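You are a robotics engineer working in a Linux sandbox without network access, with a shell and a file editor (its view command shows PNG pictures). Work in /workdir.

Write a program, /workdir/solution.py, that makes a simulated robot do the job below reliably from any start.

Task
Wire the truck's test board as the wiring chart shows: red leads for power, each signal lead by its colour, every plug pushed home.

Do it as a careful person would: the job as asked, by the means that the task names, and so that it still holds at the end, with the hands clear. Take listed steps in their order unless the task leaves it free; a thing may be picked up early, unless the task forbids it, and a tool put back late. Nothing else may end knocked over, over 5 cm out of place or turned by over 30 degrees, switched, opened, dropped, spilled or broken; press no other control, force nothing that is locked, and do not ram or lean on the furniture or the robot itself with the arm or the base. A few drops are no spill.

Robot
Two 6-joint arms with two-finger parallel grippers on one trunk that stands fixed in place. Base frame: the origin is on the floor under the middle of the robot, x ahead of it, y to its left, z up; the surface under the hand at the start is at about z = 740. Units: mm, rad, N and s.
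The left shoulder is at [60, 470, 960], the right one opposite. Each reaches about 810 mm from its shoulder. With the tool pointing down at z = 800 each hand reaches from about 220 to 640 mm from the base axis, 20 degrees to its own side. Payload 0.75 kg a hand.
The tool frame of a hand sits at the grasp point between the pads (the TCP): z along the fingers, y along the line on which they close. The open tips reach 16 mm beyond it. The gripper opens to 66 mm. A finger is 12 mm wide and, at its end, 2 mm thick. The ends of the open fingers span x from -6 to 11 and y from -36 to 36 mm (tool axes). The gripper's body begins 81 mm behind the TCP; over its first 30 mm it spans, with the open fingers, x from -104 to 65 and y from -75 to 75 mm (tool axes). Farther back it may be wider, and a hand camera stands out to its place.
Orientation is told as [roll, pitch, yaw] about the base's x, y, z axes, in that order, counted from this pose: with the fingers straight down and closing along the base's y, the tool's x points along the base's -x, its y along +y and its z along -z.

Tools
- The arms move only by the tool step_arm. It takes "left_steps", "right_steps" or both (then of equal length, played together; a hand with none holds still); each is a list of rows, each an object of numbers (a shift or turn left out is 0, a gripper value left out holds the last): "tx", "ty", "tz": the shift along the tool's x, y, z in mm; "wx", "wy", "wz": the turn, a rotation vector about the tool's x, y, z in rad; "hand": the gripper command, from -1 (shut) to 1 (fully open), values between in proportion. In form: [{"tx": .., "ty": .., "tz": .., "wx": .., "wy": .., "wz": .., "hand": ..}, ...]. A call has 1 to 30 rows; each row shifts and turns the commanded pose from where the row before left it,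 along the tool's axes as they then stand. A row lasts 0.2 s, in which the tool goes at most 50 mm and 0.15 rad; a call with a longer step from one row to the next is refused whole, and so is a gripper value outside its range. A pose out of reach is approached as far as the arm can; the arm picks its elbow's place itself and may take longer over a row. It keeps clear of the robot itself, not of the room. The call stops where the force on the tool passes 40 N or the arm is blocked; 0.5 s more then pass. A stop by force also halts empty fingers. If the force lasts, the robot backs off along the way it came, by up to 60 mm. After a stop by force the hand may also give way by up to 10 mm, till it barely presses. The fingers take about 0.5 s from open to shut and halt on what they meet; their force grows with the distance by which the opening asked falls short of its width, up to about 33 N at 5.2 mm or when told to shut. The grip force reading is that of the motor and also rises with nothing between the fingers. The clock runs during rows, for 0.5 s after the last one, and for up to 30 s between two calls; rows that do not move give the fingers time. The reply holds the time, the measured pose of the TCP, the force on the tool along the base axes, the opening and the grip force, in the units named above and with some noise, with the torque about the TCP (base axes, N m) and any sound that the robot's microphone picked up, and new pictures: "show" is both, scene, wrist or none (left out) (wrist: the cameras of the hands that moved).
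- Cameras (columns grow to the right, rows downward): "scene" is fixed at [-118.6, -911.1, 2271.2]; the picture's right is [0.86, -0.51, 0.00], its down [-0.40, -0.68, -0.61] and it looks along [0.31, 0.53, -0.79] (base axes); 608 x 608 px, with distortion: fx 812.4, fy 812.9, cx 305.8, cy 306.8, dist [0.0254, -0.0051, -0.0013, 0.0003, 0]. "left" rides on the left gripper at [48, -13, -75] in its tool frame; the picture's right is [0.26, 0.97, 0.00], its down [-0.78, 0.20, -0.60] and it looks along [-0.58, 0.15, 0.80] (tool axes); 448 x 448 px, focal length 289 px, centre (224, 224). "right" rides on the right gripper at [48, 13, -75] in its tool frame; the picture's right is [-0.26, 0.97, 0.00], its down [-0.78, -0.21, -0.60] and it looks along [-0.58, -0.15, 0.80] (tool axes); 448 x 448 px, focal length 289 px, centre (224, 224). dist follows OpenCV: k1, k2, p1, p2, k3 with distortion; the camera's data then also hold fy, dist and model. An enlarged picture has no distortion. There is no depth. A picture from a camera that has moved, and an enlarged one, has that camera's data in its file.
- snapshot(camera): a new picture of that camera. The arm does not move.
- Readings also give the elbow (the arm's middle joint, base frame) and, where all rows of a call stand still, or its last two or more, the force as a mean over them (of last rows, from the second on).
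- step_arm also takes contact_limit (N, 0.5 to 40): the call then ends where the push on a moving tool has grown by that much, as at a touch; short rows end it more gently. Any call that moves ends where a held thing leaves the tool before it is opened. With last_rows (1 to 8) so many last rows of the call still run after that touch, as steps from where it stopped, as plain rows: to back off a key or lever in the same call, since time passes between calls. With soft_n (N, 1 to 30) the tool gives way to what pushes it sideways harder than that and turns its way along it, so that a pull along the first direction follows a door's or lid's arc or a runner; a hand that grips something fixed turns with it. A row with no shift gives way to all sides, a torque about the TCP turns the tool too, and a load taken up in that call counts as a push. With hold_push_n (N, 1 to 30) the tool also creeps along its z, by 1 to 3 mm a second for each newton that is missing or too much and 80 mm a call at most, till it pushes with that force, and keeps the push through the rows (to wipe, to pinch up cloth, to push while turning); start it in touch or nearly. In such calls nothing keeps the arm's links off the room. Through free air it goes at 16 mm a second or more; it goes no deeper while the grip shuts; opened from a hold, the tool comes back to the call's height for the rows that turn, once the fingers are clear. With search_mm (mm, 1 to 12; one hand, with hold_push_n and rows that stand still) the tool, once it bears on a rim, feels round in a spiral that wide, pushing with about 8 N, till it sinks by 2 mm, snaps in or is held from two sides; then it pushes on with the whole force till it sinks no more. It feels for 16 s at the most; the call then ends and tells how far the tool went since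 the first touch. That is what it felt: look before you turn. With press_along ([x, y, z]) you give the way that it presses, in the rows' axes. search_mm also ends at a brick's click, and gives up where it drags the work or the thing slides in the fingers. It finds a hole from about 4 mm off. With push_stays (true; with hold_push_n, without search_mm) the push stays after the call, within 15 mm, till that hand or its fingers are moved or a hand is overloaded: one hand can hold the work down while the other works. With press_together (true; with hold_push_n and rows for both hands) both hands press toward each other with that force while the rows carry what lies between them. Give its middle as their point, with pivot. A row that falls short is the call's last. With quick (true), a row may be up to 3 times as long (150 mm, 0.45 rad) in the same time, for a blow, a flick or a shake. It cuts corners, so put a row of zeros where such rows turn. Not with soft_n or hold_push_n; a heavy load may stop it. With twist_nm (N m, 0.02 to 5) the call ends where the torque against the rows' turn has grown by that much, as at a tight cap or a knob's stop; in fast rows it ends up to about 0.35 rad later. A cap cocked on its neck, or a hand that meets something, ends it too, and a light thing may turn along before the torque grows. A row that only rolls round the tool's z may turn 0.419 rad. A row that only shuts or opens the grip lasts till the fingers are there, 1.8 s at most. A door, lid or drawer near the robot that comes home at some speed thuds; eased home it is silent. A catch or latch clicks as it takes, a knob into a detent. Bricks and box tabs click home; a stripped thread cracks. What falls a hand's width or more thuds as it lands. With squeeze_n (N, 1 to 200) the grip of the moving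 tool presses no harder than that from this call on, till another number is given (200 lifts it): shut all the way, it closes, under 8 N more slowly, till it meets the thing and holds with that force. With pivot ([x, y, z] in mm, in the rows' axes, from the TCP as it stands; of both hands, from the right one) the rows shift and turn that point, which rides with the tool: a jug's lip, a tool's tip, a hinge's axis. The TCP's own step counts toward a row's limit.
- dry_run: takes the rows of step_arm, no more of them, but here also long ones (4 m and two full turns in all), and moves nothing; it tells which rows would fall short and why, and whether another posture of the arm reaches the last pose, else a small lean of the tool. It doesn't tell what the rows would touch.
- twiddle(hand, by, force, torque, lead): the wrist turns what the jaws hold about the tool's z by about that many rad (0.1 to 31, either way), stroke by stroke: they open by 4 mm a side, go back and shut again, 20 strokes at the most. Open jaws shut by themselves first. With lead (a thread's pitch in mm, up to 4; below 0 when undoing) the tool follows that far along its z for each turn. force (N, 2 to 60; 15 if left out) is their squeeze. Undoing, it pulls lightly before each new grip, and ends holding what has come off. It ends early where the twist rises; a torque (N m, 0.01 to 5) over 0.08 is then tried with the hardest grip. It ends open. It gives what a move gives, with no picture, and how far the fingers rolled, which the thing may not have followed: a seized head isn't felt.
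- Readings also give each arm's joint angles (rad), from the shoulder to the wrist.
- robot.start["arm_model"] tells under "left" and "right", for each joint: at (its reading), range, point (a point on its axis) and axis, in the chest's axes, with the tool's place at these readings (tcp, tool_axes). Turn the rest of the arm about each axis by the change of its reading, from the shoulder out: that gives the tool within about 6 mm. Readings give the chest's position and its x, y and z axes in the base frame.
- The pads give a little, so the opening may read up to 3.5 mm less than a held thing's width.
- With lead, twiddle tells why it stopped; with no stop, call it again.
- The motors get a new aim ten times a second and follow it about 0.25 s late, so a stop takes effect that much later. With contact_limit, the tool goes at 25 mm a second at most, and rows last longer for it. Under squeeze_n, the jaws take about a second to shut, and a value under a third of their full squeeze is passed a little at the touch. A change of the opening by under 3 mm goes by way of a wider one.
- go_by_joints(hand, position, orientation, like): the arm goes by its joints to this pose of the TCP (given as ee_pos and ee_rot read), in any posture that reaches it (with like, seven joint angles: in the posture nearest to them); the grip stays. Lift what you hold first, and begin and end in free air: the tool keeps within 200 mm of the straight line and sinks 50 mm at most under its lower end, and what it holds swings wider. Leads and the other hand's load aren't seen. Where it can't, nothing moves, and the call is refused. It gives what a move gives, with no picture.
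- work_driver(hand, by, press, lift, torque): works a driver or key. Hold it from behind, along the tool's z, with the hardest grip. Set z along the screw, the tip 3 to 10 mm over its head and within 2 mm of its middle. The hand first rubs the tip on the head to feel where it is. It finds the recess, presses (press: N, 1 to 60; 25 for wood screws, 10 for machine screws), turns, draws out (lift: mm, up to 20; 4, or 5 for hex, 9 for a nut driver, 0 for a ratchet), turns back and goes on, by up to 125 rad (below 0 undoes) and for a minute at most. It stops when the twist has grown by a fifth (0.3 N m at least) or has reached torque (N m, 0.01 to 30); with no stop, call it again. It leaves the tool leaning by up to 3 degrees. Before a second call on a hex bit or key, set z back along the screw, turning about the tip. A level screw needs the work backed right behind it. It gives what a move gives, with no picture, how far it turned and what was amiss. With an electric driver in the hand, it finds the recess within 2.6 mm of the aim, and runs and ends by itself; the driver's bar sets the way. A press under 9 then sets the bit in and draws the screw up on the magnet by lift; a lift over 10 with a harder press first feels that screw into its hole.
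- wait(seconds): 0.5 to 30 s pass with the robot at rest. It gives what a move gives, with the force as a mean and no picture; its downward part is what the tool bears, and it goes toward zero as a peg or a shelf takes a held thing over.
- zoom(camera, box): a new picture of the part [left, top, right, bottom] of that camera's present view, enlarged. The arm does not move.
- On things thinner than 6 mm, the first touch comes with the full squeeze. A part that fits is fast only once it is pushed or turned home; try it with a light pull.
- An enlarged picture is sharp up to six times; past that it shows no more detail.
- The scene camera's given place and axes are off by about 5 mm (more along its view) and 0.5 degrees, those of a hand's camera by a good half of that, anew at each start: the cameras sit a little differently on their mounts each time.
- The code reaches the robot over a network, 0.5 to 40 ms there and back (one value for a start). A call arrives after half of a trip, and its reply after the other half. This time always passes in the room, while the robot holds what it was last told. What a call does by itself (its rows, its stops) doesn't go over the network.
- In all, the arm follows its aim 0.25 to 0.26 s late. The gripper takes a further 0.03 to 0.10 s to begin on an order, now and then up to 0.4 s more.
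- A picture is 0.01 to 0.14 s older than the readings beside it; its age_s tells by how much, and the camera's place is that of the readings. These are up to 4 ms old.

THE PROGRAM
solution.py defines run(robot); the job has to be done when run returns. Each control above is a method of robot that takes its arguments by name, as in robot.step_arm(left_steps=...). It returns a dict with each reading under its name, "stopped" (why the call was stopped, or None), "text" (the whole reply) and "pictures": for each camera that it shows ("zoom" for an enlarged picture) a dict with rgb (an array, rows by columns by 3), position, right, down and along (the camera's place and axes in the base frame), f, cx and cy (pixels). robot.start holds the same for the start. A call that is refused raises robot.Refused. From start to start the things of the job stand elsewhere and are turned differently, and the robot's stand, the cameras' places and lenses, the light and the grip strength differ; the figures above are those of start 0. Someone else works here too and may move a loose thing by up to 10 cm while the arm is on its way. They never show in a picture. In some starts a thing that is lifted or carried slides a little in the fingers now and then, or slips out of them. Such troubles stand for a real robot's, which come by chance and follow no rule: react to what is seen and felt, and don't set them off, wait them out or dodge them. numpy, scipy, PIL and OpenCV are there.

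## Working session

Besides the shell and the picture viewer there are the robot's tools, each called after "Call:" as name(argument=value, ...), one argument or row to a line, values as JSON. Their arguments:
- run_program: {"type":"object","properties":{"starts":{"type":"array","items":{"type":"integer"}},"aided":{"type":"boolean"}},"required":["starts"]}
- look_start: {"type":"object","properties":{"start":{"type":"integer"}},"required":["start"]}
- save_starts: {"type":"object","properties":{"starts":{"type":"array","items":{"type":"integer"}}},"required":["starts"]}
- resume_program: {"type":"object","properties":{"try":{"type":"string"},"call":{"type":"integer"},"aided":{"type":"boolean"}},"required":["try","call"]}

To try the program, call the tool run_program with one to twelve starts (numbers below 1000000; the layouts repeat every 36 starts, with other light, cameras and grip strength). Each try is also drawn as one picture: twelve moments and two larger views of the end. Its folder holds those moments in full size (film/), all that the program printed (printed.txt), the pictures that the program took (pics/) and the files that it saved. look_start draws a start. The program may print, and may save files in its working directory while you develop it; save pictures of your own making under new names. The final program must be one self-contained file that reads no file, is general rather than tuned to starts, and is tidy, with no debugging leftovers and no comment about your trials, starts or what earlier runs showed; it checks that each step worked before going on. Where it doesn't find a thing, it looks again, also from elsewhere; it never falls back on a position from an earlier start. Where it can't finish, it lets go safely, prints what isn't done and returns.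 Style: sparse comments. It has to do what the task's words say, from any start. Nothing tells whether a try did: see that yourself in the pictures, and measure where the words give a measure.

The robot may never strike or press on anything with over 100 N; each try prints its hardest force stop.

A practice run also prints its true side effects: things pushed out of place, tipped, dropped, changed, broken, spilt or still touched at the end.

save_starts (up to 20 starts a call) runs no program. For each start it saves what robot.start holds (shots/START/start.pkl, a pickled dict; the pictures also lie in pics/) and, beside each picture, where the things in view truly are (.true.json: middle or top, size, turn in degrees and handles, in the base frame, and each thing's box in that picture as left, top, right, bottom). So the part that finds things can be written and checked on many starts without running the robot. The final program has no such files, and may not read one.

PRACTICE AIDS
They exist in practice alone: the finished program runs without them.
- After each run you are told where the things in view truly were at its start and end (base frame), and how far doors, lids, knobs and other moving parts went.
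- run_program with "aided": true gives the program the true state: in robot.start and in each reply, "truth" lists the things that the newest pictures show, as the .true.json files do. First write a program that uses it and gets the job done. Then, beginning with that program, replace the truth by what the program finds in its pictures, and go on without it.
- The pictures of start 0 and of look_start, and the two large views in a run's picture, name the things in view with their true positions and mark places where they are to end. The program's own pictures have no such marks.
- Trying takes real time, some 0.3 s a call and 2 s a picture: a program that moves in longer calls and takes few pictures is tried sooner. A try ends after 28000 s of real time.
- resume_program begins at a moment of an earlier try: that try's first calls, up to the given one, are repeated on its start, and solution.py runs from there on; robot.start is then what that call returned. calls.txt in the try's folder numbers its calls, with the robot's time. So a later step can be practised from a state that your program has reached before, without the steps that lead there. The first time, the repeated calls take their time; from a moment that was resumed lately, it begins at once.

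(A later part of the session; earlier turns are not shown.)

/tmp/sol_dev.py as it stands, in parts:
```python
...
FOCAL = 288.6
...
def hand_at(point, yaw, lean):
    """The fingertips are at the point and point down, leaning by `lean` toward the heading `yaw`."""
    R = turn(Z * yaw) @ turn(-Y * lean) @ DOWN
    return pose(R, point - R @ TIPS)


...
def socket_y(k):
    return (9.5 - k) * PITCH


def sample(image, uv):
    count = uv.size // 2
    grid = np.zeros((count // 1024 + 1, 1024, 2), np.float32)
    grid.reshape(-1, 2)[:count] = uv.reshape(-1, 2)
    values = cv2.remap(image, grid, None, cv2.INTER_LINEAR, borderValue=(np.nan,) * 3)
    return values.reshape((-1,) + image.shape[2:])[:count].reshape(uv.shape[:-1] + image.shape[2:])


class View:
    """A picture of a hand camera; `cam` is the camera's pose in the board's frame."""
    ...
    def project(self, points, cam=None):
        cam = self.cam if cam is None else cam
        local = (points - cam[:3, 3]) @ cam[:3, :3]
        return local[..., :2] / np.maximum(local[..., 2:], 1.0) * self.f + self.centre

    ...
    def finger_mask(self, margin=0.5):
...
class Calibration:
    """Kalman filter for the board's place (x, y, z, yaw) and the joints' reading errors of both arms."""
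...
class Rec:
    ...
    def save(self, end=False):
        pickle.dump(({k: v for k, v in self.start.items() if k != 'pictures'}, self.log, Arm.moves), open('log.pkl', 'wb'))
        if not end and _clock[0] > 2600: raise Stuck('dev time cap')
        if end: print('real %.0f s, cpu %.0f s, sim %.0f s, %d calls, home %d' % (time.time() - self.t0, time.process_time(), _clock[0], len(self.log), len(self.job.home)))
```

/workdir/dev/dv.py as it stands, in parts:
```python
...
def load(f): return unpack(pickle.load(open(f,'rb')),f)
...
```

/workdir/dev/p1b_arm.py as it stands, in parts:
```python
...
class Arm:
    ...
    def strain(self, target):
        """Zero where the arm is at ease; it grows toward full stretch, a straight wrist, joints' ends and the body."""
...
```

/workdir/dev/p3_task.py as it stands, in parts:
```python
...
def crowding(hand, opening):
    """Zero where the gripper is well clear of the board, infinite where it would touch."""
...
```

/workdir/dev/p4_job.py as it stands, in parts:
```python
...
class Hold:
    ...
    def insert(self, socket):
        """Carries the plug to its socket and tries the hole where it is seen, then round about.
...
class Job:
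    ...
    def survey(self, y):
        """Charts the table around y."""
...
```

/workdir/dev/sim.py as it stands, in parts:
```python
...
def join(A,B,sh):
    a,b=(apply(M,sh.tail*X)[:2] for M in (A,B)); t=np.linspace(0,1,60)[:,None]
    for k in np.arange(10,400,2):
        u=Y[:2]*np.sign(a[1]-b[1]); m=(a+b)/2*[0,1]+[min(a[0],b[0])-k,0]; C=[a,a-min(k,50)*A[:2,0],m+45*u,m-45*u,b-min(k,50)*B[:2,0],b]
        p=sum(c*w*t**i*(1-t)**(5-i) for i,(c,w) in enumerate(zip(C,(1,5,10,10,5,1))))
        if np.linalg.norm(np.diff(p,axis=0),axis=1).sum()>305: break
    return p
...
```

View /workdir/out/m.png

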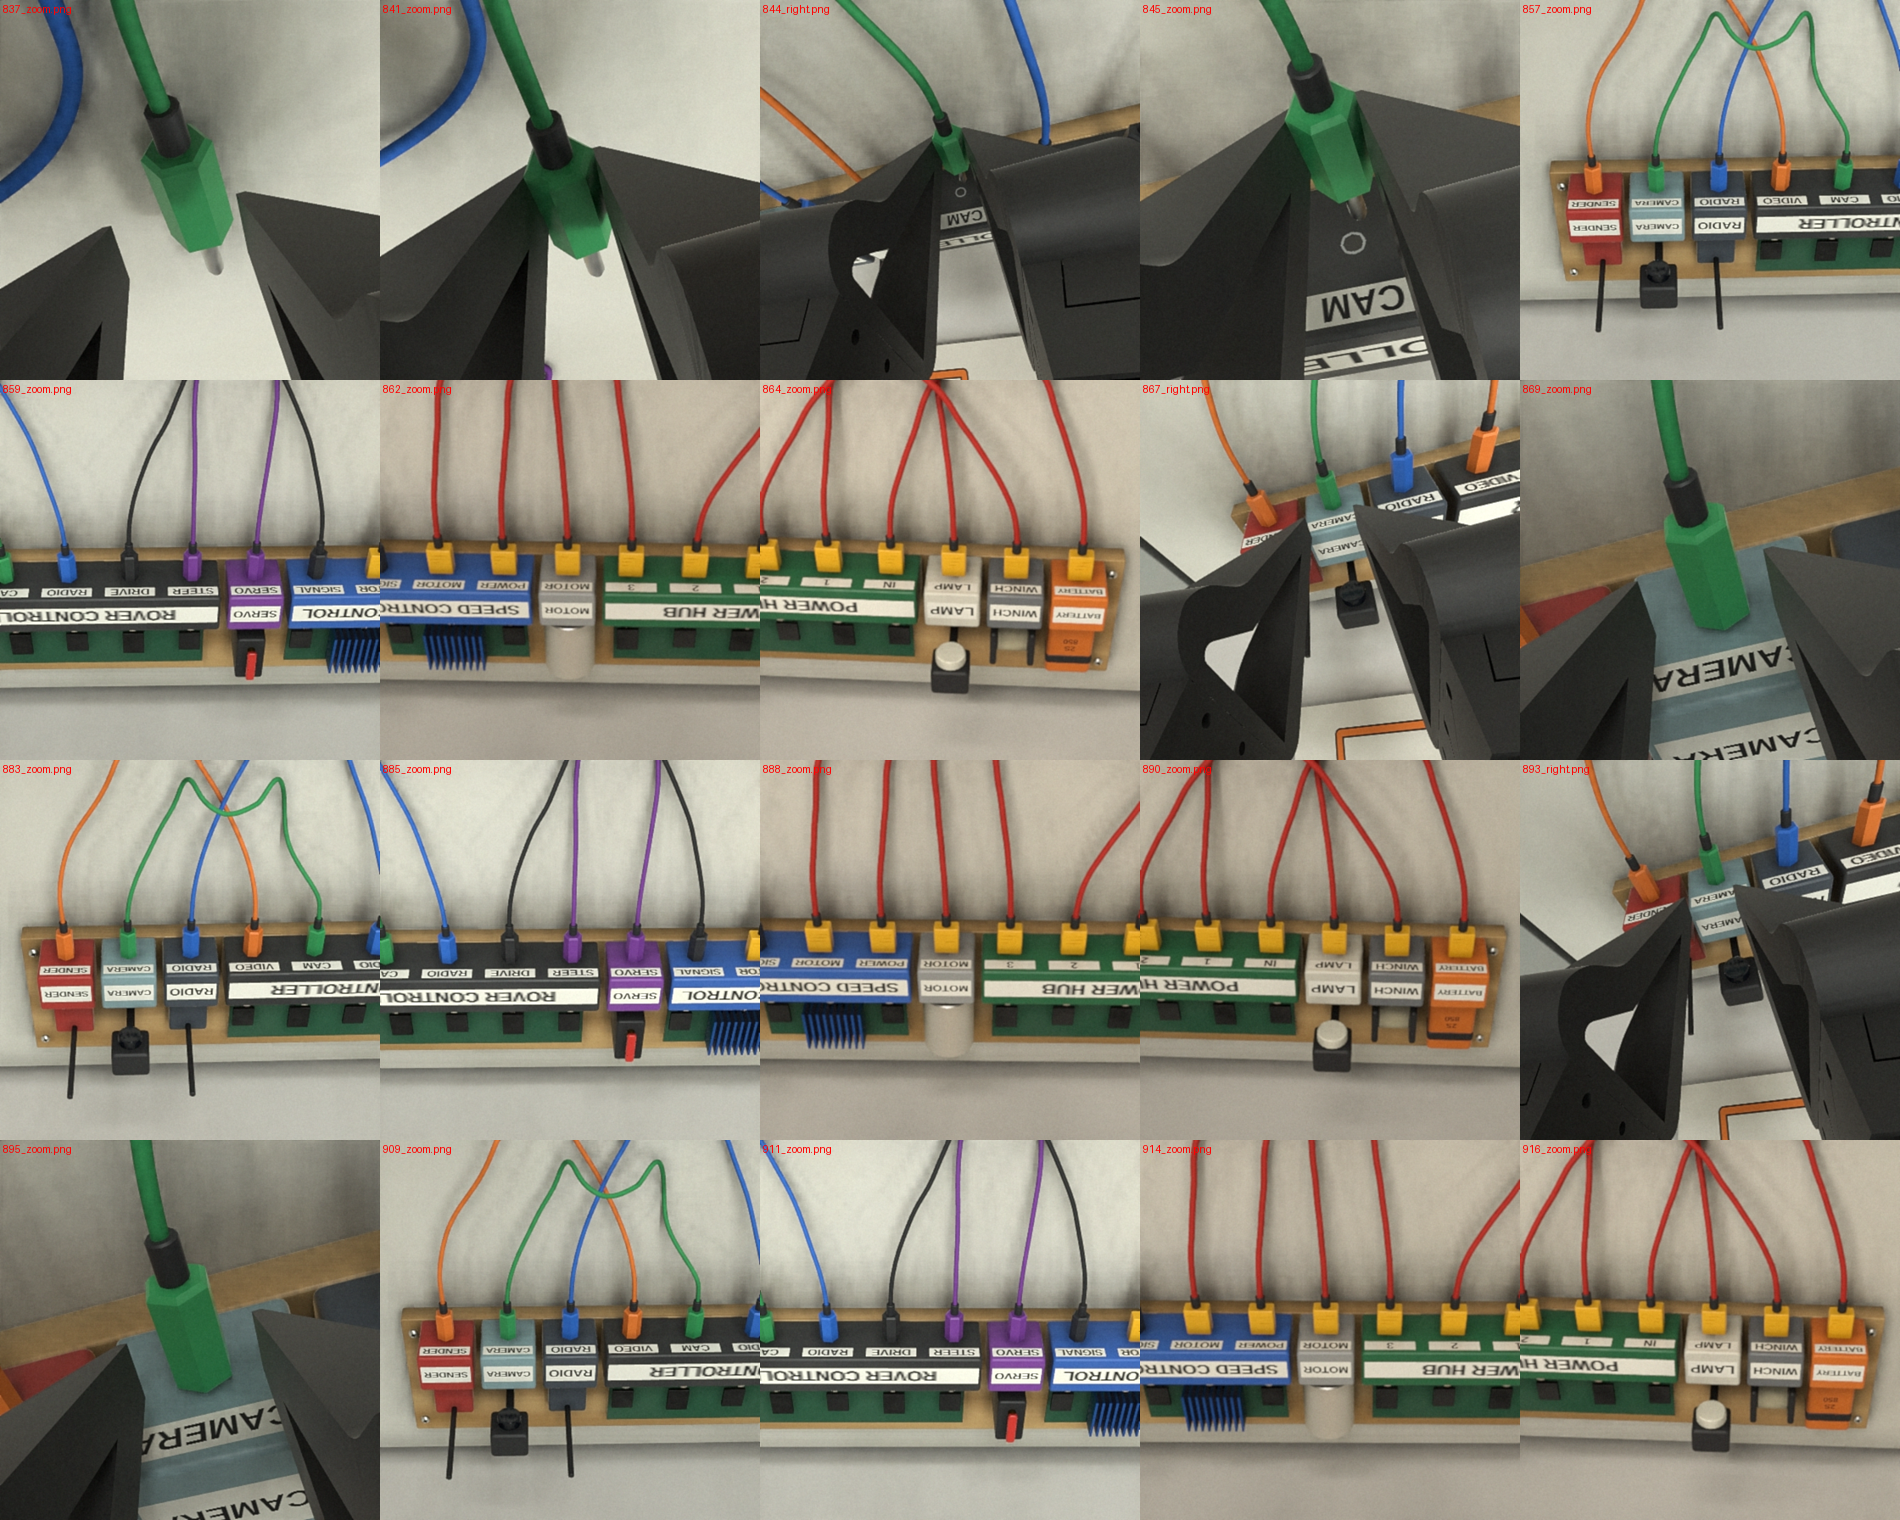

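```bash
cd /workdir; cat > dev/last.py <<'E'
import sys, glob
from PIL import Image, ImageDraw
run, n = sys.argv[1], int(sys.argv[2]); cols = int(sys.argv[3]) if len(sys.argv) > 3 else 4
W = int(sys.argv[4]) if len(sys.argv) > 4 else 448
fs = []
for d in sorted(glob.glob(run)):
    fs += sorted(glob.glob(d + '/pics/*.png'), key=lambda f: int(f.split('/')[-1].split('_')[0]))[-n:]
m = Image.new('RGB', (W * cols, W * ((len(fs) + cols - 1) // cols)))
for i, f in enumerate(fs):
    im = Image.open(f).convert('RGB').resize((W, W), Image.LANCZOS)
    ImageDraw.Draw(im).text((3, W - 14), f.split('/')[1][9:] + ' ' + f.split('/')[-1], fill=(255, 0, 0))
    m.paste(im, ((i % cols) * W, (i // cols) * W))
m.save('out/m.png')
E
python3 dev/last.py runs/033_start393394 12 4 448; tail -45 runs/033_start393394/calls.txt | awk '{printf "%s:%s:%s ", $1,$2,$4}'; cat runs/033_start393394/pics/$(ls runs/033_start393394/pics | grep json | tail -1)
```

```text
795:1293.3:step_arm 796:1296.0:step_arm 797:1296.9:step_arm 798:1297.9:step_arm 799:1298.8:step_arm 800:1299.8:step_arm 801:1300.8:step_arm 802:1301.5:step_arm 803:1302.8:step_arm 804:1304.2:step_arm 805:1307.7:step_arm 806:1307.8:zoom 807:1307.8:zoom 808:1313.6:step_arm 809:1313.6:snapshot 810:1315.6:step_arm 811:1315.6:zoom 812:1317.2:step_arm 813:1318.1:step_arm 814:1319.9:step_arm 815:1319.9:zoom 816:1323.7:step_arm 817:1325.6:step_arm 818:1325.6:snapshot 819:1325.7:zoom 820:1328.5:step_arm 821:1331.3:step_arm 822:1332.2:step_arm 823:1333.2:step_arm 824:1334.2:step_arm 825:1335.1:step_arm 826:1336.0:step_arm 827:1336.7:step_arm 828:1338.1:step_arm 829:1339.4:step_arm 830:1342.9:step_arm 831:1342.9:zoom 832:1345.5:step_arm 833:1345.5:zoom 834:1347.8:step_arm 835:1347.8:zoom 836:1351.4:step_arm 837:1353.5:step_arm 838:1353.5:zoom 839:1355.8:step_arm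 {"position": [211.2, -256.5, 1204.8], "right": [0.0007, 1.0, -0.008], "down": [0.717, 0.0051, 0.6971], "along": [0.6971, -0.0063, -0.717], "f": 994.6, "cx": 196.4, "cy": 268.8, "age_s": 0.132}
```

View /workdir/out/m.png

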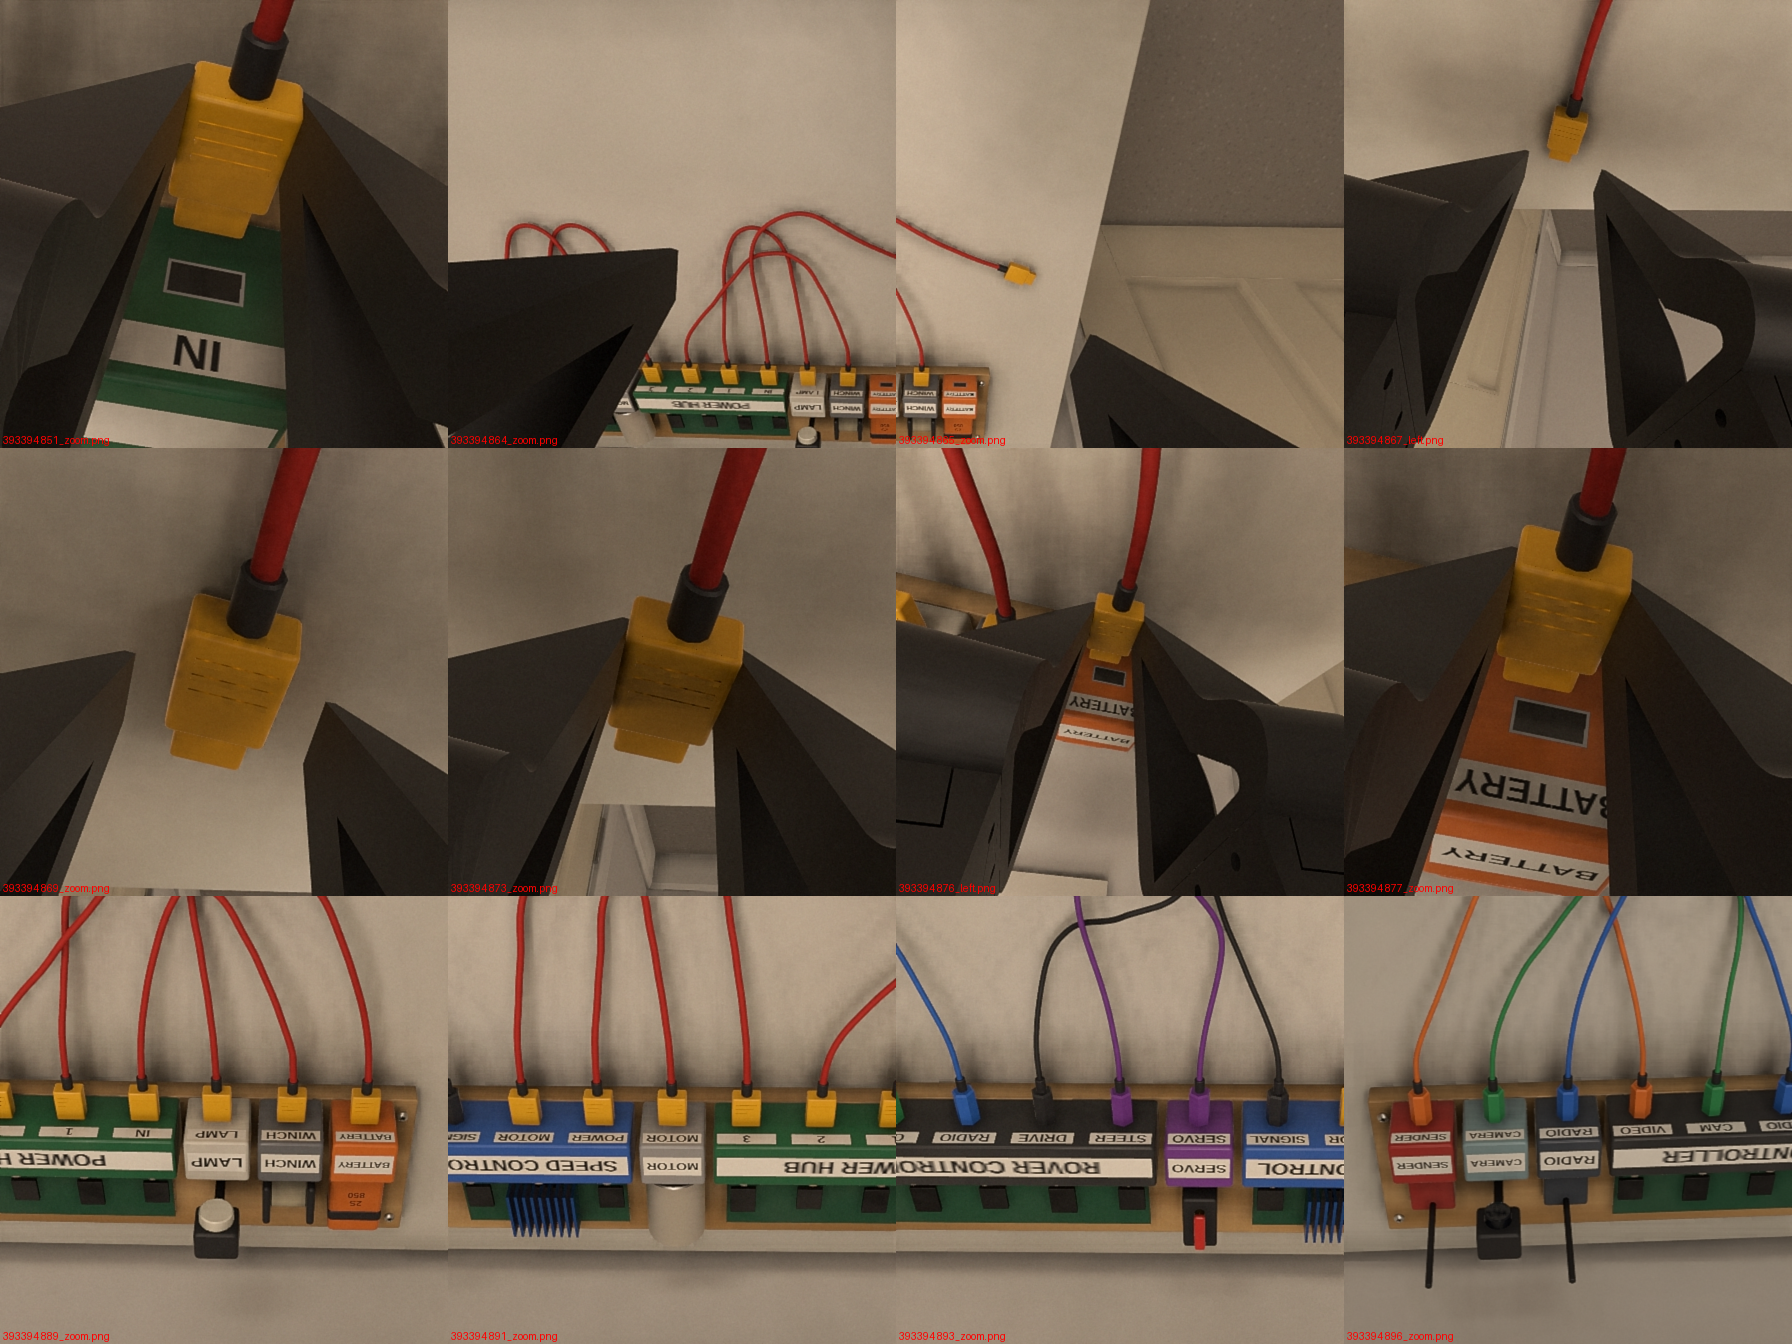

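```bash
cd /workdir; cat dev/dbg.py; cat dev/resumed.py; cat dev/dv.py; cat dev/u.py | head -60; ls shots | head -3; python3 -c "
import json,glob
f=glob.glob('shots/*/pics/*left.true.json')[0]; print(str(json.load(open(f)))[:700])"
```

```text
# ---- debugging aids
import pickle, time
np.set_printoptions(precision=1, suppress=True, linewidth=200)
_count = [0]; _clock = [0.0]; _notes = open('notes.txt', 'w'); _truth = [None]
Arm.moves = []
def note(*a):
    print('%4.0f v%d' % (_clock[0], _count[0]), *a, file=_notes, flush=True)
def pack(view):
    return dict(png=cv2.imencode('.png', np.uint8(view.raw))[1], blur=view.blur, bits=np.packbits(view.free), f=view.f, centre=view.centre, cam=view.cam, mount=view.mount, cast=view.cast,
             width=view.width, name=view.arm.name, truth=_truth[0], board=view.arm.calibration.board(), q=view.arm.q, tool=view.arm.tool())
def dump(view, tag, **more):
    _count[0] += 1
    pickle.dump(dict(pack(view), tag=tag, **more), open('v%04d_%s.pkl' % (_count[0], tag), 'wb'))

def chart_picture(planner, goal):
    ch = planner.chart; im = np.clip(np.nan_to_num(ch.even) * 215, 0, 255).astype(np.uint8)[::-1, ::-1].copy()
    px = lambda P: np.round((ch.grid[-1, -1, :2] - np.asarray(P)[..., :2])[..., ::-1]).astype(np.int32)
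    for lead in planner.leads:
        c = (255, 0, 255) if goal and lead in goal.movers else (0, 200, 0) if goal and lead is goal.lead else (0, 255, 255)
        for p in px(lead.path[::14]).tolist(): cv2.circle(im, p, 1, c, -1)
        for plug in lead.loose: cv2.line(im, *px(apply(plug.pose, [[18, 0, 0], [30, 0, 0]])).tolist(), c, 2)
        if lead.riders: cv2.putText(im, 'u', px(lead.path[154] - 8).tolist(), 0, .5, (255, 0, 0), 2)
    if goal: cv2.polylines(im, [px(loop_of(goal.socket))], False, (0, 160, 0), 1)
    cv2.putText(im, '%s %.0fs' % (_count[0], _clock[0]), (5, 410), 0, .7, (255, 255, 0), 2)
    return im
def dump_state(planner, goal):
    _count[0] += 1
    cv2.imwrite('c%04d.jpg' % _count[0], chart_picture(planner, goal)[..., ::-1], [cv2.IMWRITE_JPEG_QUALITY, 92])
    note('leads', ' '.join('%s%s(%.0f,%.0f|%.0f|%s)' % (l.colour[:3], '' if len(l.plugs) == 2 else '1', *l.path[-1], l.cost, ','.join('%.1f/%.0f' % (p.score, p.clutter) for p in l.loose)) for l in planner.leads))
    if goal: note('goal', goal.lead.colour, goal.socket, '%.1f' % goal.cost, [l.colour for l in goal.movers], 'trouble %.1f' % planner.trouble(goal.lead, goal.plug, goal.socket))

class Rec:
    def __init__(self, robot):
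        self.robot, self.start, self.Refused, self.log, self.t0 = robot, robot.start, robot.Refused, [], time.time()
    def __getattr__(self, name):
        def call(**kw):
            t = time.time(); r = getattr(self.robot, name)(**kw)
            _clock[0] = r.get('clock', _clock[0]); _truth[0] = r.get('truth', _truth[0])
            if r.get('heard') and r['heard'] != 'snap': note('HEARD', r['heard'])
            self.log.append((name, kw, {k: v for k, v in r.items() if k not in ('pictures', 'text', 'truth')}, time.time() - t))
            return r
        return call
    def save(self, end=False):
        pickle.dump(({k: v for k, v in self.start.items() if k != 'pictures'}, self.log, Arm.moves), open('log.pkl', 'wb'))
        if not end and _clock[0] > 2600: raise Stuck('dev time cap')
        if end: print('real %.0f s, cpu %.0f s, sim %.0f s, %d calls, home %d' % (time.time() - self.t0, time.process_time(), _clock[0], len(self.log), len(self.job.home)))
import pickle,sys,numpy as np
st=pickle.load(open('/workdir/runs/%s/log.pkl'%sys.argv[1],'rb'))[0]
keep={k:np.array(st[k]).tolist() if k!='arm_model' else {n:{a:np.array(b).tolist() for a,b in m.items()} for n,m in st[k].items()} for k in ('arm_model','chest position')}
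open('/workdir/solution.py','a').write('''

def run(robot):
    cv2.setNumThreads(1)
    now = robot.wait(seconds=0.5)
    robot = Rec(robot); robot.start = dict(now, **%r)
    job = Job(robot); robot.job = job
    job.find_board()
    job.tried = set(range(10))
    job.inspect(0); job.inspect(5); job.proud.clear(); job.tried = set(job.home)
    job.sweep()
    for _ in range(%s):
        goal = job.planner.choose(); dump_state(job.planner, goal)
        job.refresh(job.advance(goal))
        if 5 in job.home and 1 in job.home: break
    robot.save(True)
'''%(keep,sys.argv[2]))
import sys,glob; sys.path.insert(0,'/workdir/dev')
from u import pickle,save
def note(*a,**k): pass
def dump(*a,**k): pass
for _f in sorted(glob.glob('/workdir/dev/p[0-9]*.py')): exec(compile(open(_f).read(),_f,'exec'))
np.set_printoptions(precision=2,suppress=True,linewidth=200)
def unpack(d,f):
    v=View.__new__(View); v.__dict__.update(d); v.even=None; v.file=f
    if 'png' in d: v.rgb=cv2.imdecode(d['png'],1)
    v.develop(v.rgb,d.get('blur',0.))
    v.free=np.unpackbits(d['bits']).reshape(SIZE,SIZE)>0 if 'bits' in d else v.finger_mask()==0
    v.all=[v]+[unpack(m,f) for m in d.get('more',[])]
    return v
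def load(f): return unpack(pickle.load(open(f,'rb')),f)
def run_dir(n):
    n,_,s=str(n).partition(':'); return sorted(glob.glob('/workdir/runs/%03d_start%s'%(int(n),s or '*')))[0]
def views(n,pat='*'): return [load(f) for f in sorted(glob.glob(run_dir(n)+'/v[0-9]*_'+pat+'.pkl'))]
def draw(v,board=True,plugs=None,fingers=True,gain=1):
    im=np.clip(v.rgb*gain,0,255).astype(np.uint8)
    if board:
        for a,b in zip(v.project(EDGE_AT-EDGE_HALF),v.project(EDGE_AT+EDGE_HALF)):
            if abs(a).max()<2000: cv2.line(im,tuple((a*16).astype(int)),tuple((b*16).astype(int)),(255,0,255),1,cv2.LINE_AA,4)
    if fingers:
        c,_=cv2.findContours((~v.free).astype(np.uint8),cv2.RETR_LIST,cv2.CHAIN_APPROX_NONE); cv2.drawContours(im,c,-1,(0,120,120),1)
    for col,M in (plugs if plugs is not None else getattr(v,'plugs',[])):
        for s in shape_of(col).solids: cv2.polylines(im,[cv2.convexHull(np.clip(v.project(apply(M,s))*16,-1e6,1e6).astype(np.int32))],True,(255,255,255),1,cv2.LINE_AA,4)
    im=np.ascontiguousarray(im[::-1,::-1])
    cv2.putText(im,v.file.split('/')[-1][1:-4],(3,14),0,.55,(255,255,0),1,cv2.LINE_AA)
    return im
def topdown(v,x=(50,-340),half=350,y=None,step=1.):
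    y=v.cam[1,3] if y is None else y
    g=np.stack(np.meshgrid(np.arange(x[0],x[1],-step),np.arange(y+half,y-half,-step),[TABLE+2],indexing='ij'),-1)[:,:,0]
    im=np.zeros(g.shape,np.float32)
    for w in v.all:
        e=sample(w.masked(w.balanced()*215),w.project(g)); im=np.where(np.isfinite(e),e,im)
    im=np.clip(im,0,255).astype(np.uint8)
    def px(P):
        P=v.on_level(v.project(np.asarray(P,float)),TABLE+2); return np.stack([(y+half-P[...,1])/step,(x[0]-P[...,0])/step],-1)
    cv2.putText(im,v.file.split('/')[-2][4:]+' '+v.file.split('/')[-1][1:-4],(3,im.shape[0]-6),0,.5,(255,255,0),1,cv2.LINE_AA)
    return im,px
def sheet(ims,cols=4,name='m',size=None):
    if size: ims=[cv2.resize(i,(size,size*i.shape[0]//i.shape[1]),interpolation=cv2.INTER_AREA) for i in ims]
    ims=list(ims)+[ims[0]*0]*(-len(ims)%cols); save(name,np.vstack([np.hstack(ims[i:i+cols]) for i in range(0,len(ims),cols)]))
def select(run,spec):
    fs=sorted(glob.glob(run_dir(run)+'/v[0-9]*.pkl')); sel=[]
    for a in spec.split(','):
        if a[0].isdigit():
            lo,_,hi=a.partition('-'); sel+=[f for f in fs if int(lo)<=int(f.split('/')[-1][1:5])<=int(hi or lo)]
        else: sel+=[f for f in fs if a in f.split('/')[-1]]
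    return sel
if __name__=='__main__':
    args=[a for a in sys.argv[1:] if a not in ('raw','top')]; raw='raw' in sys.argv
    sel=[f for r,s in zip(args[::2],args[1::2]) for f in select(r,s)][:24]
    if 'top' in sys.argv:
        ims=[]
        for f in sel:
            v=load(f); im,px=topdown(v)
            for col,M in ([] if raw else getattr(v,'plugs',[])): cv2.arrowedLine(im,*[tuple(p) for p in px(apply(M,[[0,0,0],[28,0,0]])).astype(int).tolist()],(0,255,255),1,cv2.LINE_AA)
            for A,B in ([] if raw else getattr(v,'pairs',[])): cv2.line(im,*[tuple(p) for p in px([A[:3,3],B[:3,3]]).astype(int).tolist()],(255,0,255),1,cv2.LINE_AA)
            ims.append(im)
        sheet(ims,min(len(ims),2 if len(ims)<=4 else 3 if len(ims)<=12 else 4),size=None if len(ims)<=4 else 500 if len(ims)<=12 else 400)
    else:
        ims=[draw(load(f),not raw,[] if raw else None,not raw,1.25) for f in sel]
        sheet(ims,min(len(ims),4 if len(ims)<=12 else 6),size=None if len(ims)<=4 else 380 if len(ims)<=12 else 280)
import json,cv2,numpy as np,pickle,glob,os
from scipy.spatial.transform import Rotation as Rot
np.set_printoptions(precision=2,suppress=True,linewidth=200)
def loadpic(f):
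    f=f[:-4] if f.endswith('.png') else f
    d=json.load(open(f+'.json')); d={k:(np.array(v) if isinstance(v,list) else v) for k,v in d.items()}
    d['rgb']=cv2.imread(f+'.png')[...,::-1].copy(); return d
def camR(p):
    R=np.array([p['right'],p['down'],p['along']]).T
    u,_,v=np.linalg.svd(R); return u@v
def ray(p,u,v): return camR(p)@np.array([(u-p['cx'])/p['f'],(v-p['cy'])/p['f'],1])
def onz(p,u,v,z):
    r=ray(p,u,v); return p['position']+r*(z-p['position'][2])/r[2]
def proj(p,P):
    q=(P-p['position'])@camR(p); return q[...,:2]/q[...,2:]*p['f']+[p['cx'],p['cy']]
def rectify(p,O,U,V,nu,nv,s):
    g=np.stack(np.meshgrid(np.arange(nu*s)/s,np.arange(nv*s)/s),-1)
    uv=proj(p,np.array(O)+g[...,:1]*np.array(U)+g[...,1:]*np.array(V)).astype(np.float32)
    return cv2.remap(p['rgb'],uv[...,0],uv[...,1],cv2.INTER_CUBIC)
def grid(im,s,step=10):
    im=im.copy()
    for k in range(0,im.shape[1],s*step): im[:6,k]=255; im[-6:,k]=255
    for k in range(0,im.shape[0],s*step): im[k,:6]=255; im[k,-6:]=255
    return im
def save(n,im): cv2.imwrite(f'/workdir/out/{n}.png',np.ascontiguousarray(im[...,::-1]))
0
1
10
{'time_s': 0.0, 'things': [{'name': 'red power lead', 'centre': [277.0, 383.0, 743.0], 'corners': [[217.0, 384.0, 742.0], [342.0, 341.0, 744.0], [355.0, 381.0, 744.0], [229.0, 416.0, 742.0]], 'top_z': 744.0, 'box': [375, 24, 448, 133]}, {'name': 'power plug', 'centre': [372.0, 375.0, 744.0], 'size': [16.0, 9.0, 37.0], 'yaw': -108.0, 'tilt': 90, 'foot_top_z': [740.0, 749.0], 'box': [373, 131, 399, 157]}, {'name': 'power plug', 'centre': [359.0, 335.0, 744.0], 'size': [16.0, 9.0, 37.0], 'yaw': -108.0, 'tilt': 90, 'foot_top_z': [740.0, 749.0], 'box': [351, 115, 378, 143]}, {'name': 'red power lead', 'centre': [411.0, 299.0, 743.0], 'corners': [[354.0, 288.0, 742.0], [368.0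, 257.0, 742.0], [488.
```

```bash
cd /workdir; grep -h "CREPT" runs/02[6-9]*/notes.txt | awk '{print $(NF-1), $NF}' | sort | uniq -c | sort -rn | head -20; python3 - <<'E'
from PIL import Image
im=Image.open('runs/033_start393394/pics/889_zoom.png').crop((110,165,410,255)).resize((1500,450),Image.LANCZOS); im.save('out/m.png')
E
```

```text
      5 18 True
      1 6 True
      1 5 True
      1 4 True
      1 14 True
      1 13 True
      1 1 True
```

View /workdir/out/m.png

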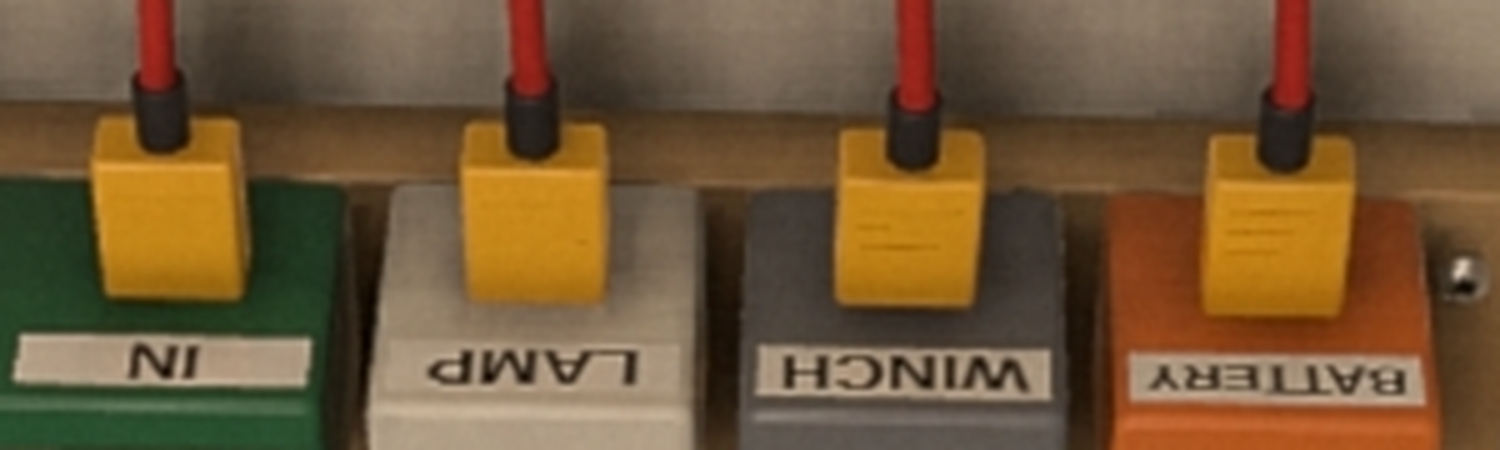

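```bash
cd /workdir; cat dev/sim.py | head -40; grep -h " seat " runs/02[789]*/notes.txt | head -5; python3 - <<'E'
import glob,re,numpy as np,collections
D=collections.defaultdict(list)
for f in glob.glob('runs/02[789]*/notes.txt'):
    for l in open(f):
        m=re.search(r' seat (\d+) ([\d.]+) \[(.*)\]',l)
        if m and float(m[2])>0.3: D[int(m[1])].append([float(m[2])]+[float(x) for x in m[3].split()])
np.set_printoptions(precision=2,suppress=True,linewidth=200)
for k in sorted(D):
    a=np.array(D[k]); print(k,len(a),'share %.2f'%np.median(a[:,0]),'x med %.2f sd %.2f min %.1f'%(np.median(a[:,1]),a[:,1].std(),a[:,1].min()),'z %.2f %.2f'%(np.median(a[:,3]),a[:,3].std()),'pitch %.1f %.1f'%(np.median(a[:,5]),a[:,5].std()))
E
grep -h -B1 -A14 "CREPT [0-9] \|CREPT 1[34]" runs/02[6-9]*/notes.txt | grep -E "CREPT|push|try|firm" | cut -c1-150 | head -50
```

```text
"""idealised planner run: sim.py s,s,.. [v]"""
import sys,time,types; sys.path.insert(0,'/workdir/dev')
from dv import *
src=open('/workdir/dev/dbg.py').read(); _count=[0]; _clock=[0]; exec(src[src.index('def chart_picture'):src.index('def dump_state')])
RGB={'red':(.78,.2,.19),'yellow':(1.05,.8,.18),'orange':(1.,.52,.23),'green':(.22,.6,.37),'blue':(.24,.42,.87),'purple':(.55,.27,.72),'black':(.2,.2,.21)}
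def render(ch,world):
    S=4; im=np.ones((ch.grid.shape[0]*S,ch.grid.shape[1]*S,3),np.float32)*.95
    px=lambda P: np.round(((np.asarray(P)[...,:2]-ch.grid[0,0,:2])[...,::-1]+.4)*S).astype(np.int32)
    for col,poses,path in world:
        c=np.array(RGB[cable_of(col)]); w=17 if col=='yellow' else 13
        cv2.polylines(im,[px(path)],False,tuple(c*.6),w); cv2.polylines(im,[px(path)],False,tuple(c),w-7)
        for M in poses:
            sh=shape_of(col)
            if M[2,3]>-5: continue
            for solid,cc in zip(sh.solids[::-1],(RGB['black'],RGB[col] if sh is POWER else (.7,.7,.7),RGB[col])): cv2.fillConvexPoly(im,cv2.convexHull(px(apply(M,solid))),cc)
    ch.even[:]=cv2.resize(im,ch.grid.shape[1::-1],interpolation=cv2.INTER_AREA); ch.eyes[:]=ch.grid+1e5*Z; ch.enter()
def join(A,B,sh):
    a,b=(apply(M,sh.tail*X)[:2] for M in (A,B)); t=np.linspace(0,1,60)[:,None]
    for k in np.arange(10,400,2):
        u=Y[:2]*np.sign(a[1]-b[1]); m=(a+b)/2*[0,1]+[min(a[0],b[0])-k,0]; C=[a,a-min(k,50)*A[:2,0],m+45*u,m-45*u,b-min(k,50)*B[:2,0],b]
        p=sum(c*w*t**i*(1-t)**(5-i) for i,(c,w) in enumerate(zip(C,(1,5,10,10,5,1))))
        if np.linalg.norm(np.diff(p,axis=0),axis=1).sum()>305: break
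    return p
def u_shape(sh,skew,x,y,h):
    F=pose(turn(Z*h),(x,y,TABLE+sh.rest)); E=sorted(landing(sh,skew),key=lambda M:M[1,3]); t=np.linspace(0,1,40); legs=[]
    for M in E:
        a=apply(M,sh.tail*X); legs.append(np.c_[-161+(a[0]+161)*t**2,a[1]*np.sin(t*np.pi/2)**(1 if sh is POWER else .8),0*t])
    return [F@M for M in E],apply(F,np.vstack([legs[0][::-1],legs[1][1:]]))[:,:2]
rng=np.random.default_rng(0); verbose='v' in sys.argv
for s in sys.argv[1].split(','):
    rob=types.SimpleNamespace(start=pickle.load(open('/workdir/shots/%s/start.pkl'%s,'rb'))); cal=Calibration(); arms=[Arm(rob,n,cal) for n in ('left','right')]
    P=Planner(arms); fs=select("22:"+s,"survey")[:4]
    for f in fs: v=load(f); P.chart.enter(*v.all)
    cal.state[:3]=v.board[:3,3]; cal.state[3]=heading_of(v.board)
    if 'near' in sys.argv: cal.state[0]=483
    if 'far' in sys.argv: cal.state[0]=583
    t0=time.time(); P.take_stock(); log=[]; ims=[]; T=np.zeros(3)
    L=list(P.leads); world=[]
    while L:
        l=next((l for l in L if not any(l in o.riders for o in L)),L[0]); L.remove(l); world.append([l.colour,[p.pose for p in l.plugs],l.path])
1075 v186   seat 15 0.92 [ 1.6  0.  -0.  -3.8 -0.  -0. ]
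1075 v186   seat 16 0.88 [ 1.2 -0.   0.2  3.4  1.   0.6]
1075 v186   seat 17 0.93 [ 0.7 -0.1  0.2  0.7  0.7  0.2]
1075 v186   seat 18 0.92 [ 0.7 -0.1  0.   0.3  3.   0.5]
1075 v186   seat 19 0.89 [ 1.3  0.1 -0.1  4.9  1.3  0.4]
0 49 share 0.93 x med 0.40 sd 0.26 min -0.6 z -0.20 0.05 pitch 0.5 0.5
1 43 share 0.93 x med 0.30 sd 0.51 min -2.3 z 0.00 0.07 pitch -0.2 0.8
2 43 share 0.93 x med 0.40 sd 0.21 min -0.2 z -0.10 0.05 pitch 0.1 0.8
3 49 share 0.92 x med 0.40 sd 0.24 min -0.3 z -0.20 0.05 pitch 0.9 1.2
4 41 share 0.86 x med 0.30 sd 0.37 min -1.3 z -0.20 0.05 pitch 2.0 1.7
5 42 share 0.92 x med 0.40 sd 0.26 min -0.9 z -0.10 0.06 pitch 0.6 0.7
6 39 share 0.92 x med 0.20 sd 0.40 min -1.3 z 0.00 0.06 pitch -0.2 0.9
7 41 share 0.92 x med 0.30 sd 0.44 min -0.5 z -0.10 0.05 pitch 0.2 0.9
8 41 share 0.89 x med 0.30 sd 0.34 min -0.4 z -0.20 0.06 pitch 1.3 1.3
9 40 share 0.85 x med 0.20 sd 0.48 min -0.6 z -0.20 0.06 pitch 2.7 1.2
10 42 share 0.68 x med 1.55 sd 0.40 min 0.1 z 0.00 0.09 pitch 0.4 1.0
11 42 share 0.90 x med 1.00 sd 0.31 min 0.1 z 0.00 0.12 pitch 1.4 1.8
12 42 share 0.92 x med 0.90 sd 0.26 min 0.4 z 0.10 0.17 pitch 1.4 0.9
13 36 share 0.48 x med 1.90 sd 0.39 min 0.7 z 0.00 0.06 pitch -0.7 0.8
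14 42 share 0.93 x med 1.00 sd 0.27 min 0.4 z 0.20 0.14 pitch 0.6 1.0
15 39 share 0.92 x med 1.30 sd 0.21 min 0.8 z 0.10 0.10 pitch 0.3 0.9
16 45 share 0.89 x med 0.90 sd 0.21 min 0.4 z 0.10 0.13 pitch 1.1 0.9
17 42 share 0.92 x med 0.95 sd 0.21 min 0.4 z 0.10 0.17 pitch 0.8 0.6
18 39 share 0.92 x med 1.10 sd 0.52 min -1.3 z 0.00 0.12 pitch 2.0 1.7
19 45 share 0.89 x med 1.00 sd 0.30 min 0.3 z -0.10 0.12 pitch 0.9 1.5
1550 v249 CREPT 14 True
1558 v251 PLAN push 14
1086 v189 CREPT 1 True
1086 v189 PLAN push 1
1096 v191  try 0 [ 7.9 -1.  -0.8] [-9.9  0.9  5.3] 
1097 v191  push 5 [ 9.2 -0.9 -0.6] [-16.6   0.8   3.2] 
1098 v191  push 9 [ 9.5 -0.8 -0.7] [-23.2   1.2   2.7] 
1098 v191  push 12 [ 9.7 -0.8 -0.8] [-30.1   0.5   2.7] 
1099 v191  push 15 [10.1 -1.1 -0.9] [-31.    0.7   1.1] 
1100 v191  push 18 [12.4 -1.  -0.5] [-33.9   1.3  -1.4] 
1058 v181 CREPT 5 True
1134 v192 CREPT 4 True
1134 v192 PLAN push 4
1144 v194  try 0 [ 8.7 -0.4 -0.1] [-10.    3.1   5.7] 
1145 v194  push 5 [ 8.8 -0.2 -0.2] [-16.1   4.2   2.6] 
1146 v194  push 9 [ 9.3 -0.2 -0.1] [-24.6   4.5   4.3] 
1147 v194  push 12 [ 9.4 -0.4 -0.1] [-29.    4.9   3.1] 
1148 v194  push 15 [ 9.8 -0.3 -0.2] [-32.5   5.7   4. ] 
1149 v194  push 18 [11.3 -0.2 -0. ] [-34.8   4.7   0.9] 
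1150 v194  push 21 [14.5 -0.4  0.5] [-34.1   5.3  -3.3] 
 989 v170 CREPT 13 True
 997 v172 PLAN push 13
1226 v207 CREPT 6 True
```

```bash
cd /workdir; cat > dev/k1.py <<'E'
import sys,types; sys.path.insert(0,'/workdir/dev')
from dv import *
rob=types.SimpleNamespace(start=pickle.load(open('/workdir/shots/0/start.pkl','rb'))); cal=Calibration(); arms=[Arm(rob,n,cal) for n in ('left','right')]
print(arms[0].upper,arms[0].fore,arms[0].hand)
def visible(arm,hand,pts):
    v=View.__new__(View); v.f=FOCAL; v.centre=np.array([223.5,223.5]); v.width=66.; v.mount=arm.mount; v.cam=hand@arm.mount
    free=(v.finger_mask()==0).astype(np.float32)
    return np.nan_to_num(sample(free,v.project(pts)))>0.9
for bx,by in ((484,-50),(535,-10),(585,90),(585,-60)):
  cal.state[:2]=bx,by
  for k in (1,4.5,7,9.5,12,14.5,18):
    best=None
    y=socket_y(k); pts=np.array([(x,y+d,z) for d in (-50,-42,-21,0,21,42,50) for x,z in ((-20,4),(0,4),(0,15),(10,22),(22,22))])
    for arm,x,z,lean,dy,yaw in itertools.product(arms,range(-140,41,20),(90,130,170,210),(0,.15,.3,.45),(0,30,60,90,120),(0.26,0.6,0.9,1.2,1.57)):
        if arm.side*(y+by)<-60: continue
        hand=hand_at(np.array([x,y+arm.side*dy,z]),-yaw*arm.side,lean); cam=(hand@arm.mount)[:3,3]
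        ang=np.degrees(np.arctan2(-cam[0],cam[2]))
        if ang<8 or best and ang>best[0]: continue
        c=ang+4*(arm.strain(hand)+crowding(hand,66))
        if (best is None or c<best[0]) and c<90 and visible(arm,hand,pts).mean()>0.85: best=(c,ang,arm.name,x,dy,z,yaw,lean,arm.strain(hand))
    print(bx,by,k,best and ' '.join(str(round(b,2)) if not isinstance(b,str) else b for b in best),flush=True)
E
timeout 550 python3 dev/k1.py
```

```text
305.9230131912276 299.88037615022427 199.72375922758914
484 -50 1 8.06 8.06 left -20 60 170 1.57 0.45 0.0
484 -50 4.5 8.06 8.06 left -20 60 170 1.57 0.45 0.0
484 -50 7 8.06 8.06 left -20 60 170 1.57 0.45 0.0
484 -50 9.5 8.06 8.06 left -20 60 170 1.57 0.45 0.0
484 -50 12 8.06 8.06 right -20 60 170 1.57 0.45 0.0
484 -50 14.5 8.06 8.06 right -20 60 170 1.57 0.45 0.0
484 -50 18 8.06 8.06 right -20 60 170 1.57 0.45 0.0
535 -10 1 8.06 8.06 left -20 60 170 1.57 0.45 0.0
535 -10 4.5 8.06 8.06 left -20 60 170 1.57 0.45 0.0
535 -10 7 8.06 8.06 left -20 60 170 1.57 0.45 0.0
535 -10 9.5 8.06 8.06 left -20 90 170 1.57 0.45 0.0
535 -10 12 8.06 8.06 right -20 60 170 1.57 0.45 0.0
535 -10 14.5 8.06 8.06 right -20 60 170 1.57 0.45 0.0
535 -10 18 8.06 8.06 right -20 60 170 1.57 0.45 0.0
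585 90 1 8.06 8.06 left -20 60 170 1.57 0.45 0.0
585 90 4.5 8.06 8.06 left -20 60 170 1.57 0.45 0.0
585 90 7 8.06 8.06 left -20 60 170 1.57 0.45 0.0
585 90 9.5 8.06 8.06 left -20 60 170 1.57 0.45 0.0
585 90 12 9.17 8.06 right -20 120 170 1.57 0.45 0.28
585 90 14.5 8.06 8.06 right -20 60 170 1.57 0.45 0.0
585 90 18 8.06 8.06 right -20 60 170 1.57 0.45 0.0
585 -60 1 8.06 8.06 left -20 60 170 1.57 0.45 0.0
585 -60 4.5 8.06 8.06 left -20 60 170 1.57 0.45 0.0
585 -60 7 8.06 8.06 left -20 120 170 1.57 0.45 0.0
585 -60 9.5 8.06 8.06 right -20 90 170 1.57 0.45 0.0
585 -60 12 8.06 8.06 right -20 60 170 1.57 0.45 0.0
585 -60 14.5 8.06 8.06 right -20 60 170 1.57 0.45 0.0
585 -60 18 8.06 8.06 right -20 60 170 1.57 0.45 0.0
```

```bash
cd /workdir; python3 - <<'E'
s=open('dev/k1.py').read()
s=s.replace("range(-140,41,20),(90,130,170,210),(0,.15,.3,.45),(0,30,60,90,120),(0.26,0.6,0.9,1.2,1.57)","range(-140,41,20),(110,150,190),(0,.15,.3),(0,40,80,120),(0.26,0.6,0.9)").replace("ang<8","ang<17").replace("((484,-50),(535,-10),(585,90),(585,-60))","((484,-50),(585,90),(585,-60))")
open('dev/k2.py','w').write(s)
E
timeout 550 python3 dev/k2.py; python3 - <<'E'
import glob,pickle,numpy as np
S=set()
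for d in glob.glob('/workdir/runs/02[2-9]*'):
    f=sorted(glob.glob(d+'/v*survey.pkl'))
    if f: b=pickle.load(open(f[0],'rb'))['board']; S.add((int(round(b[0,3]/50)*50),int(round(b[1,3]/25)*25)))
print(sorted(S))
E
```

```text
305.9230131912276 299.88037615022427 199.72375922758914
484 -50 1 17.11 17.11 left 0 0 110 0.26 0.15 0.0
484 -50 4.5 17.11 17.11 left 0 0 110 0.26 0.15 0.0
484 -50 7 17.11 17.11 left 0 40 110 0.26 0.15 0.0
484 -50 9.5 17.11 17.11 right 0 40 110 0.26 0.15 0.0
484 -50 12 17.11 17.11 right 0 0 110 0.26 0.15 0.0
484 -50 14.5 17.11 17.11 right 0 0 110 0.26 0.15 0.0
484 -50 18 17.11 17.11 right 0 0 110 0.26 0.15 0.0
585 90 1 17.11 17.11 left 0 0 110 0.26 0.15 0.0
585 90 4.5 17.11 17.11 left 0 0 110 0.26 0.15 0.0
585 90 7 17.11 17.11 left 0 0 110 0.26 0.15 0.0
585 90 9.5 17.51 17.51 left -40 120 190 0.9 0.15 0.0
585 90 12 17.91 17.86 right -20 120 190 0.6 0.3 0.01
585 90 14.5 17.11 17.11 right 0 80 110 0.26 0.15 0.0
585 90 18 17.11 17.11 right 0 0 110 0.26 0.15 0.0
585 -60 1 17.11 17.11 left 0 0 110 0.26 0.15 0.0
585 -60 4.5 17.11 17.11 left 0 80 110 0.26 0.15 0.0
585 -60 7 17.86 17.86 left -20 120 190 0.6 0.3 0.0
585 -60 9.5 17.51 17.51 right -40 120 190 0.9 0.15 0.0
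585 -60 12 17.11 17.11 right 0 40 110 0.26 0.15 0.0
585 -60 14.5 17.11 17.11 right 0 0 110 0.26 0.15 0.0
585 -60 18 17.11 17.11 right 0 0 110 0.26 0.15 0.0
[(500, -50), (500, -25), (500, 0), (550, -75), (550, -50), (550, -25), (550, 0), (600, -125), (600, -100), (600, -75), (600, -50), (600, 50), (600, 75)]
```

Call:
save_starts(
  starts=[507850,120871,939250,26347,647565,611082,393394,767922,693011,963382,530120,888235],
)

```text
shots/507850: start.pkl, pics/000_scene.true.json, pics/000_right.true.json, pics/000_left.true.json
shots/120871: start.pkl, pics/000_scene.true.json, pics/000_right.true.json, pics/000_left.true.json
shots/939250: start.pkl, pics/000_scene.true.json, pics/000_right.true.json, pics/000_left.true.json
shots/26347: start.pkl, pics/000_scene.true.json, pics/000_right.true.json, pics/000_left.true.json
shots/647565: start.pkl, pics/000_scene.true.json, pics/000_right.true.json, pics/000_left.true.json
shots/611082: start.pkl, pics/000_scene.true.json, pics/000_right.true.json, pics/000_left.true.json
shots/393394: start.pkl, pics/000_scene.true.json, pics/000_right.true.json, pics/000_left.true.json
shots/767922: start.pkl, pics/000_scene.true.json, pics/000_right.true.json, pics/000_left.true.json
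shots/693011: start.pkl, pics/000_scene.true.json, pics/000_right.true.json, pics/000_left.true.json
shots/963382: start.pkl, pics/000_scene.true.json, pics/000_right.true.json, pics/000_left.true.json
shots/530120: start.pkl, pics/000_scene.true.json, pics/000_right.true.json, pics/000_left.true.json
shots/888235: start.pkl, pics/000_scene.true.json, pics/000_right.true.json, pics/000_left.true.json
```

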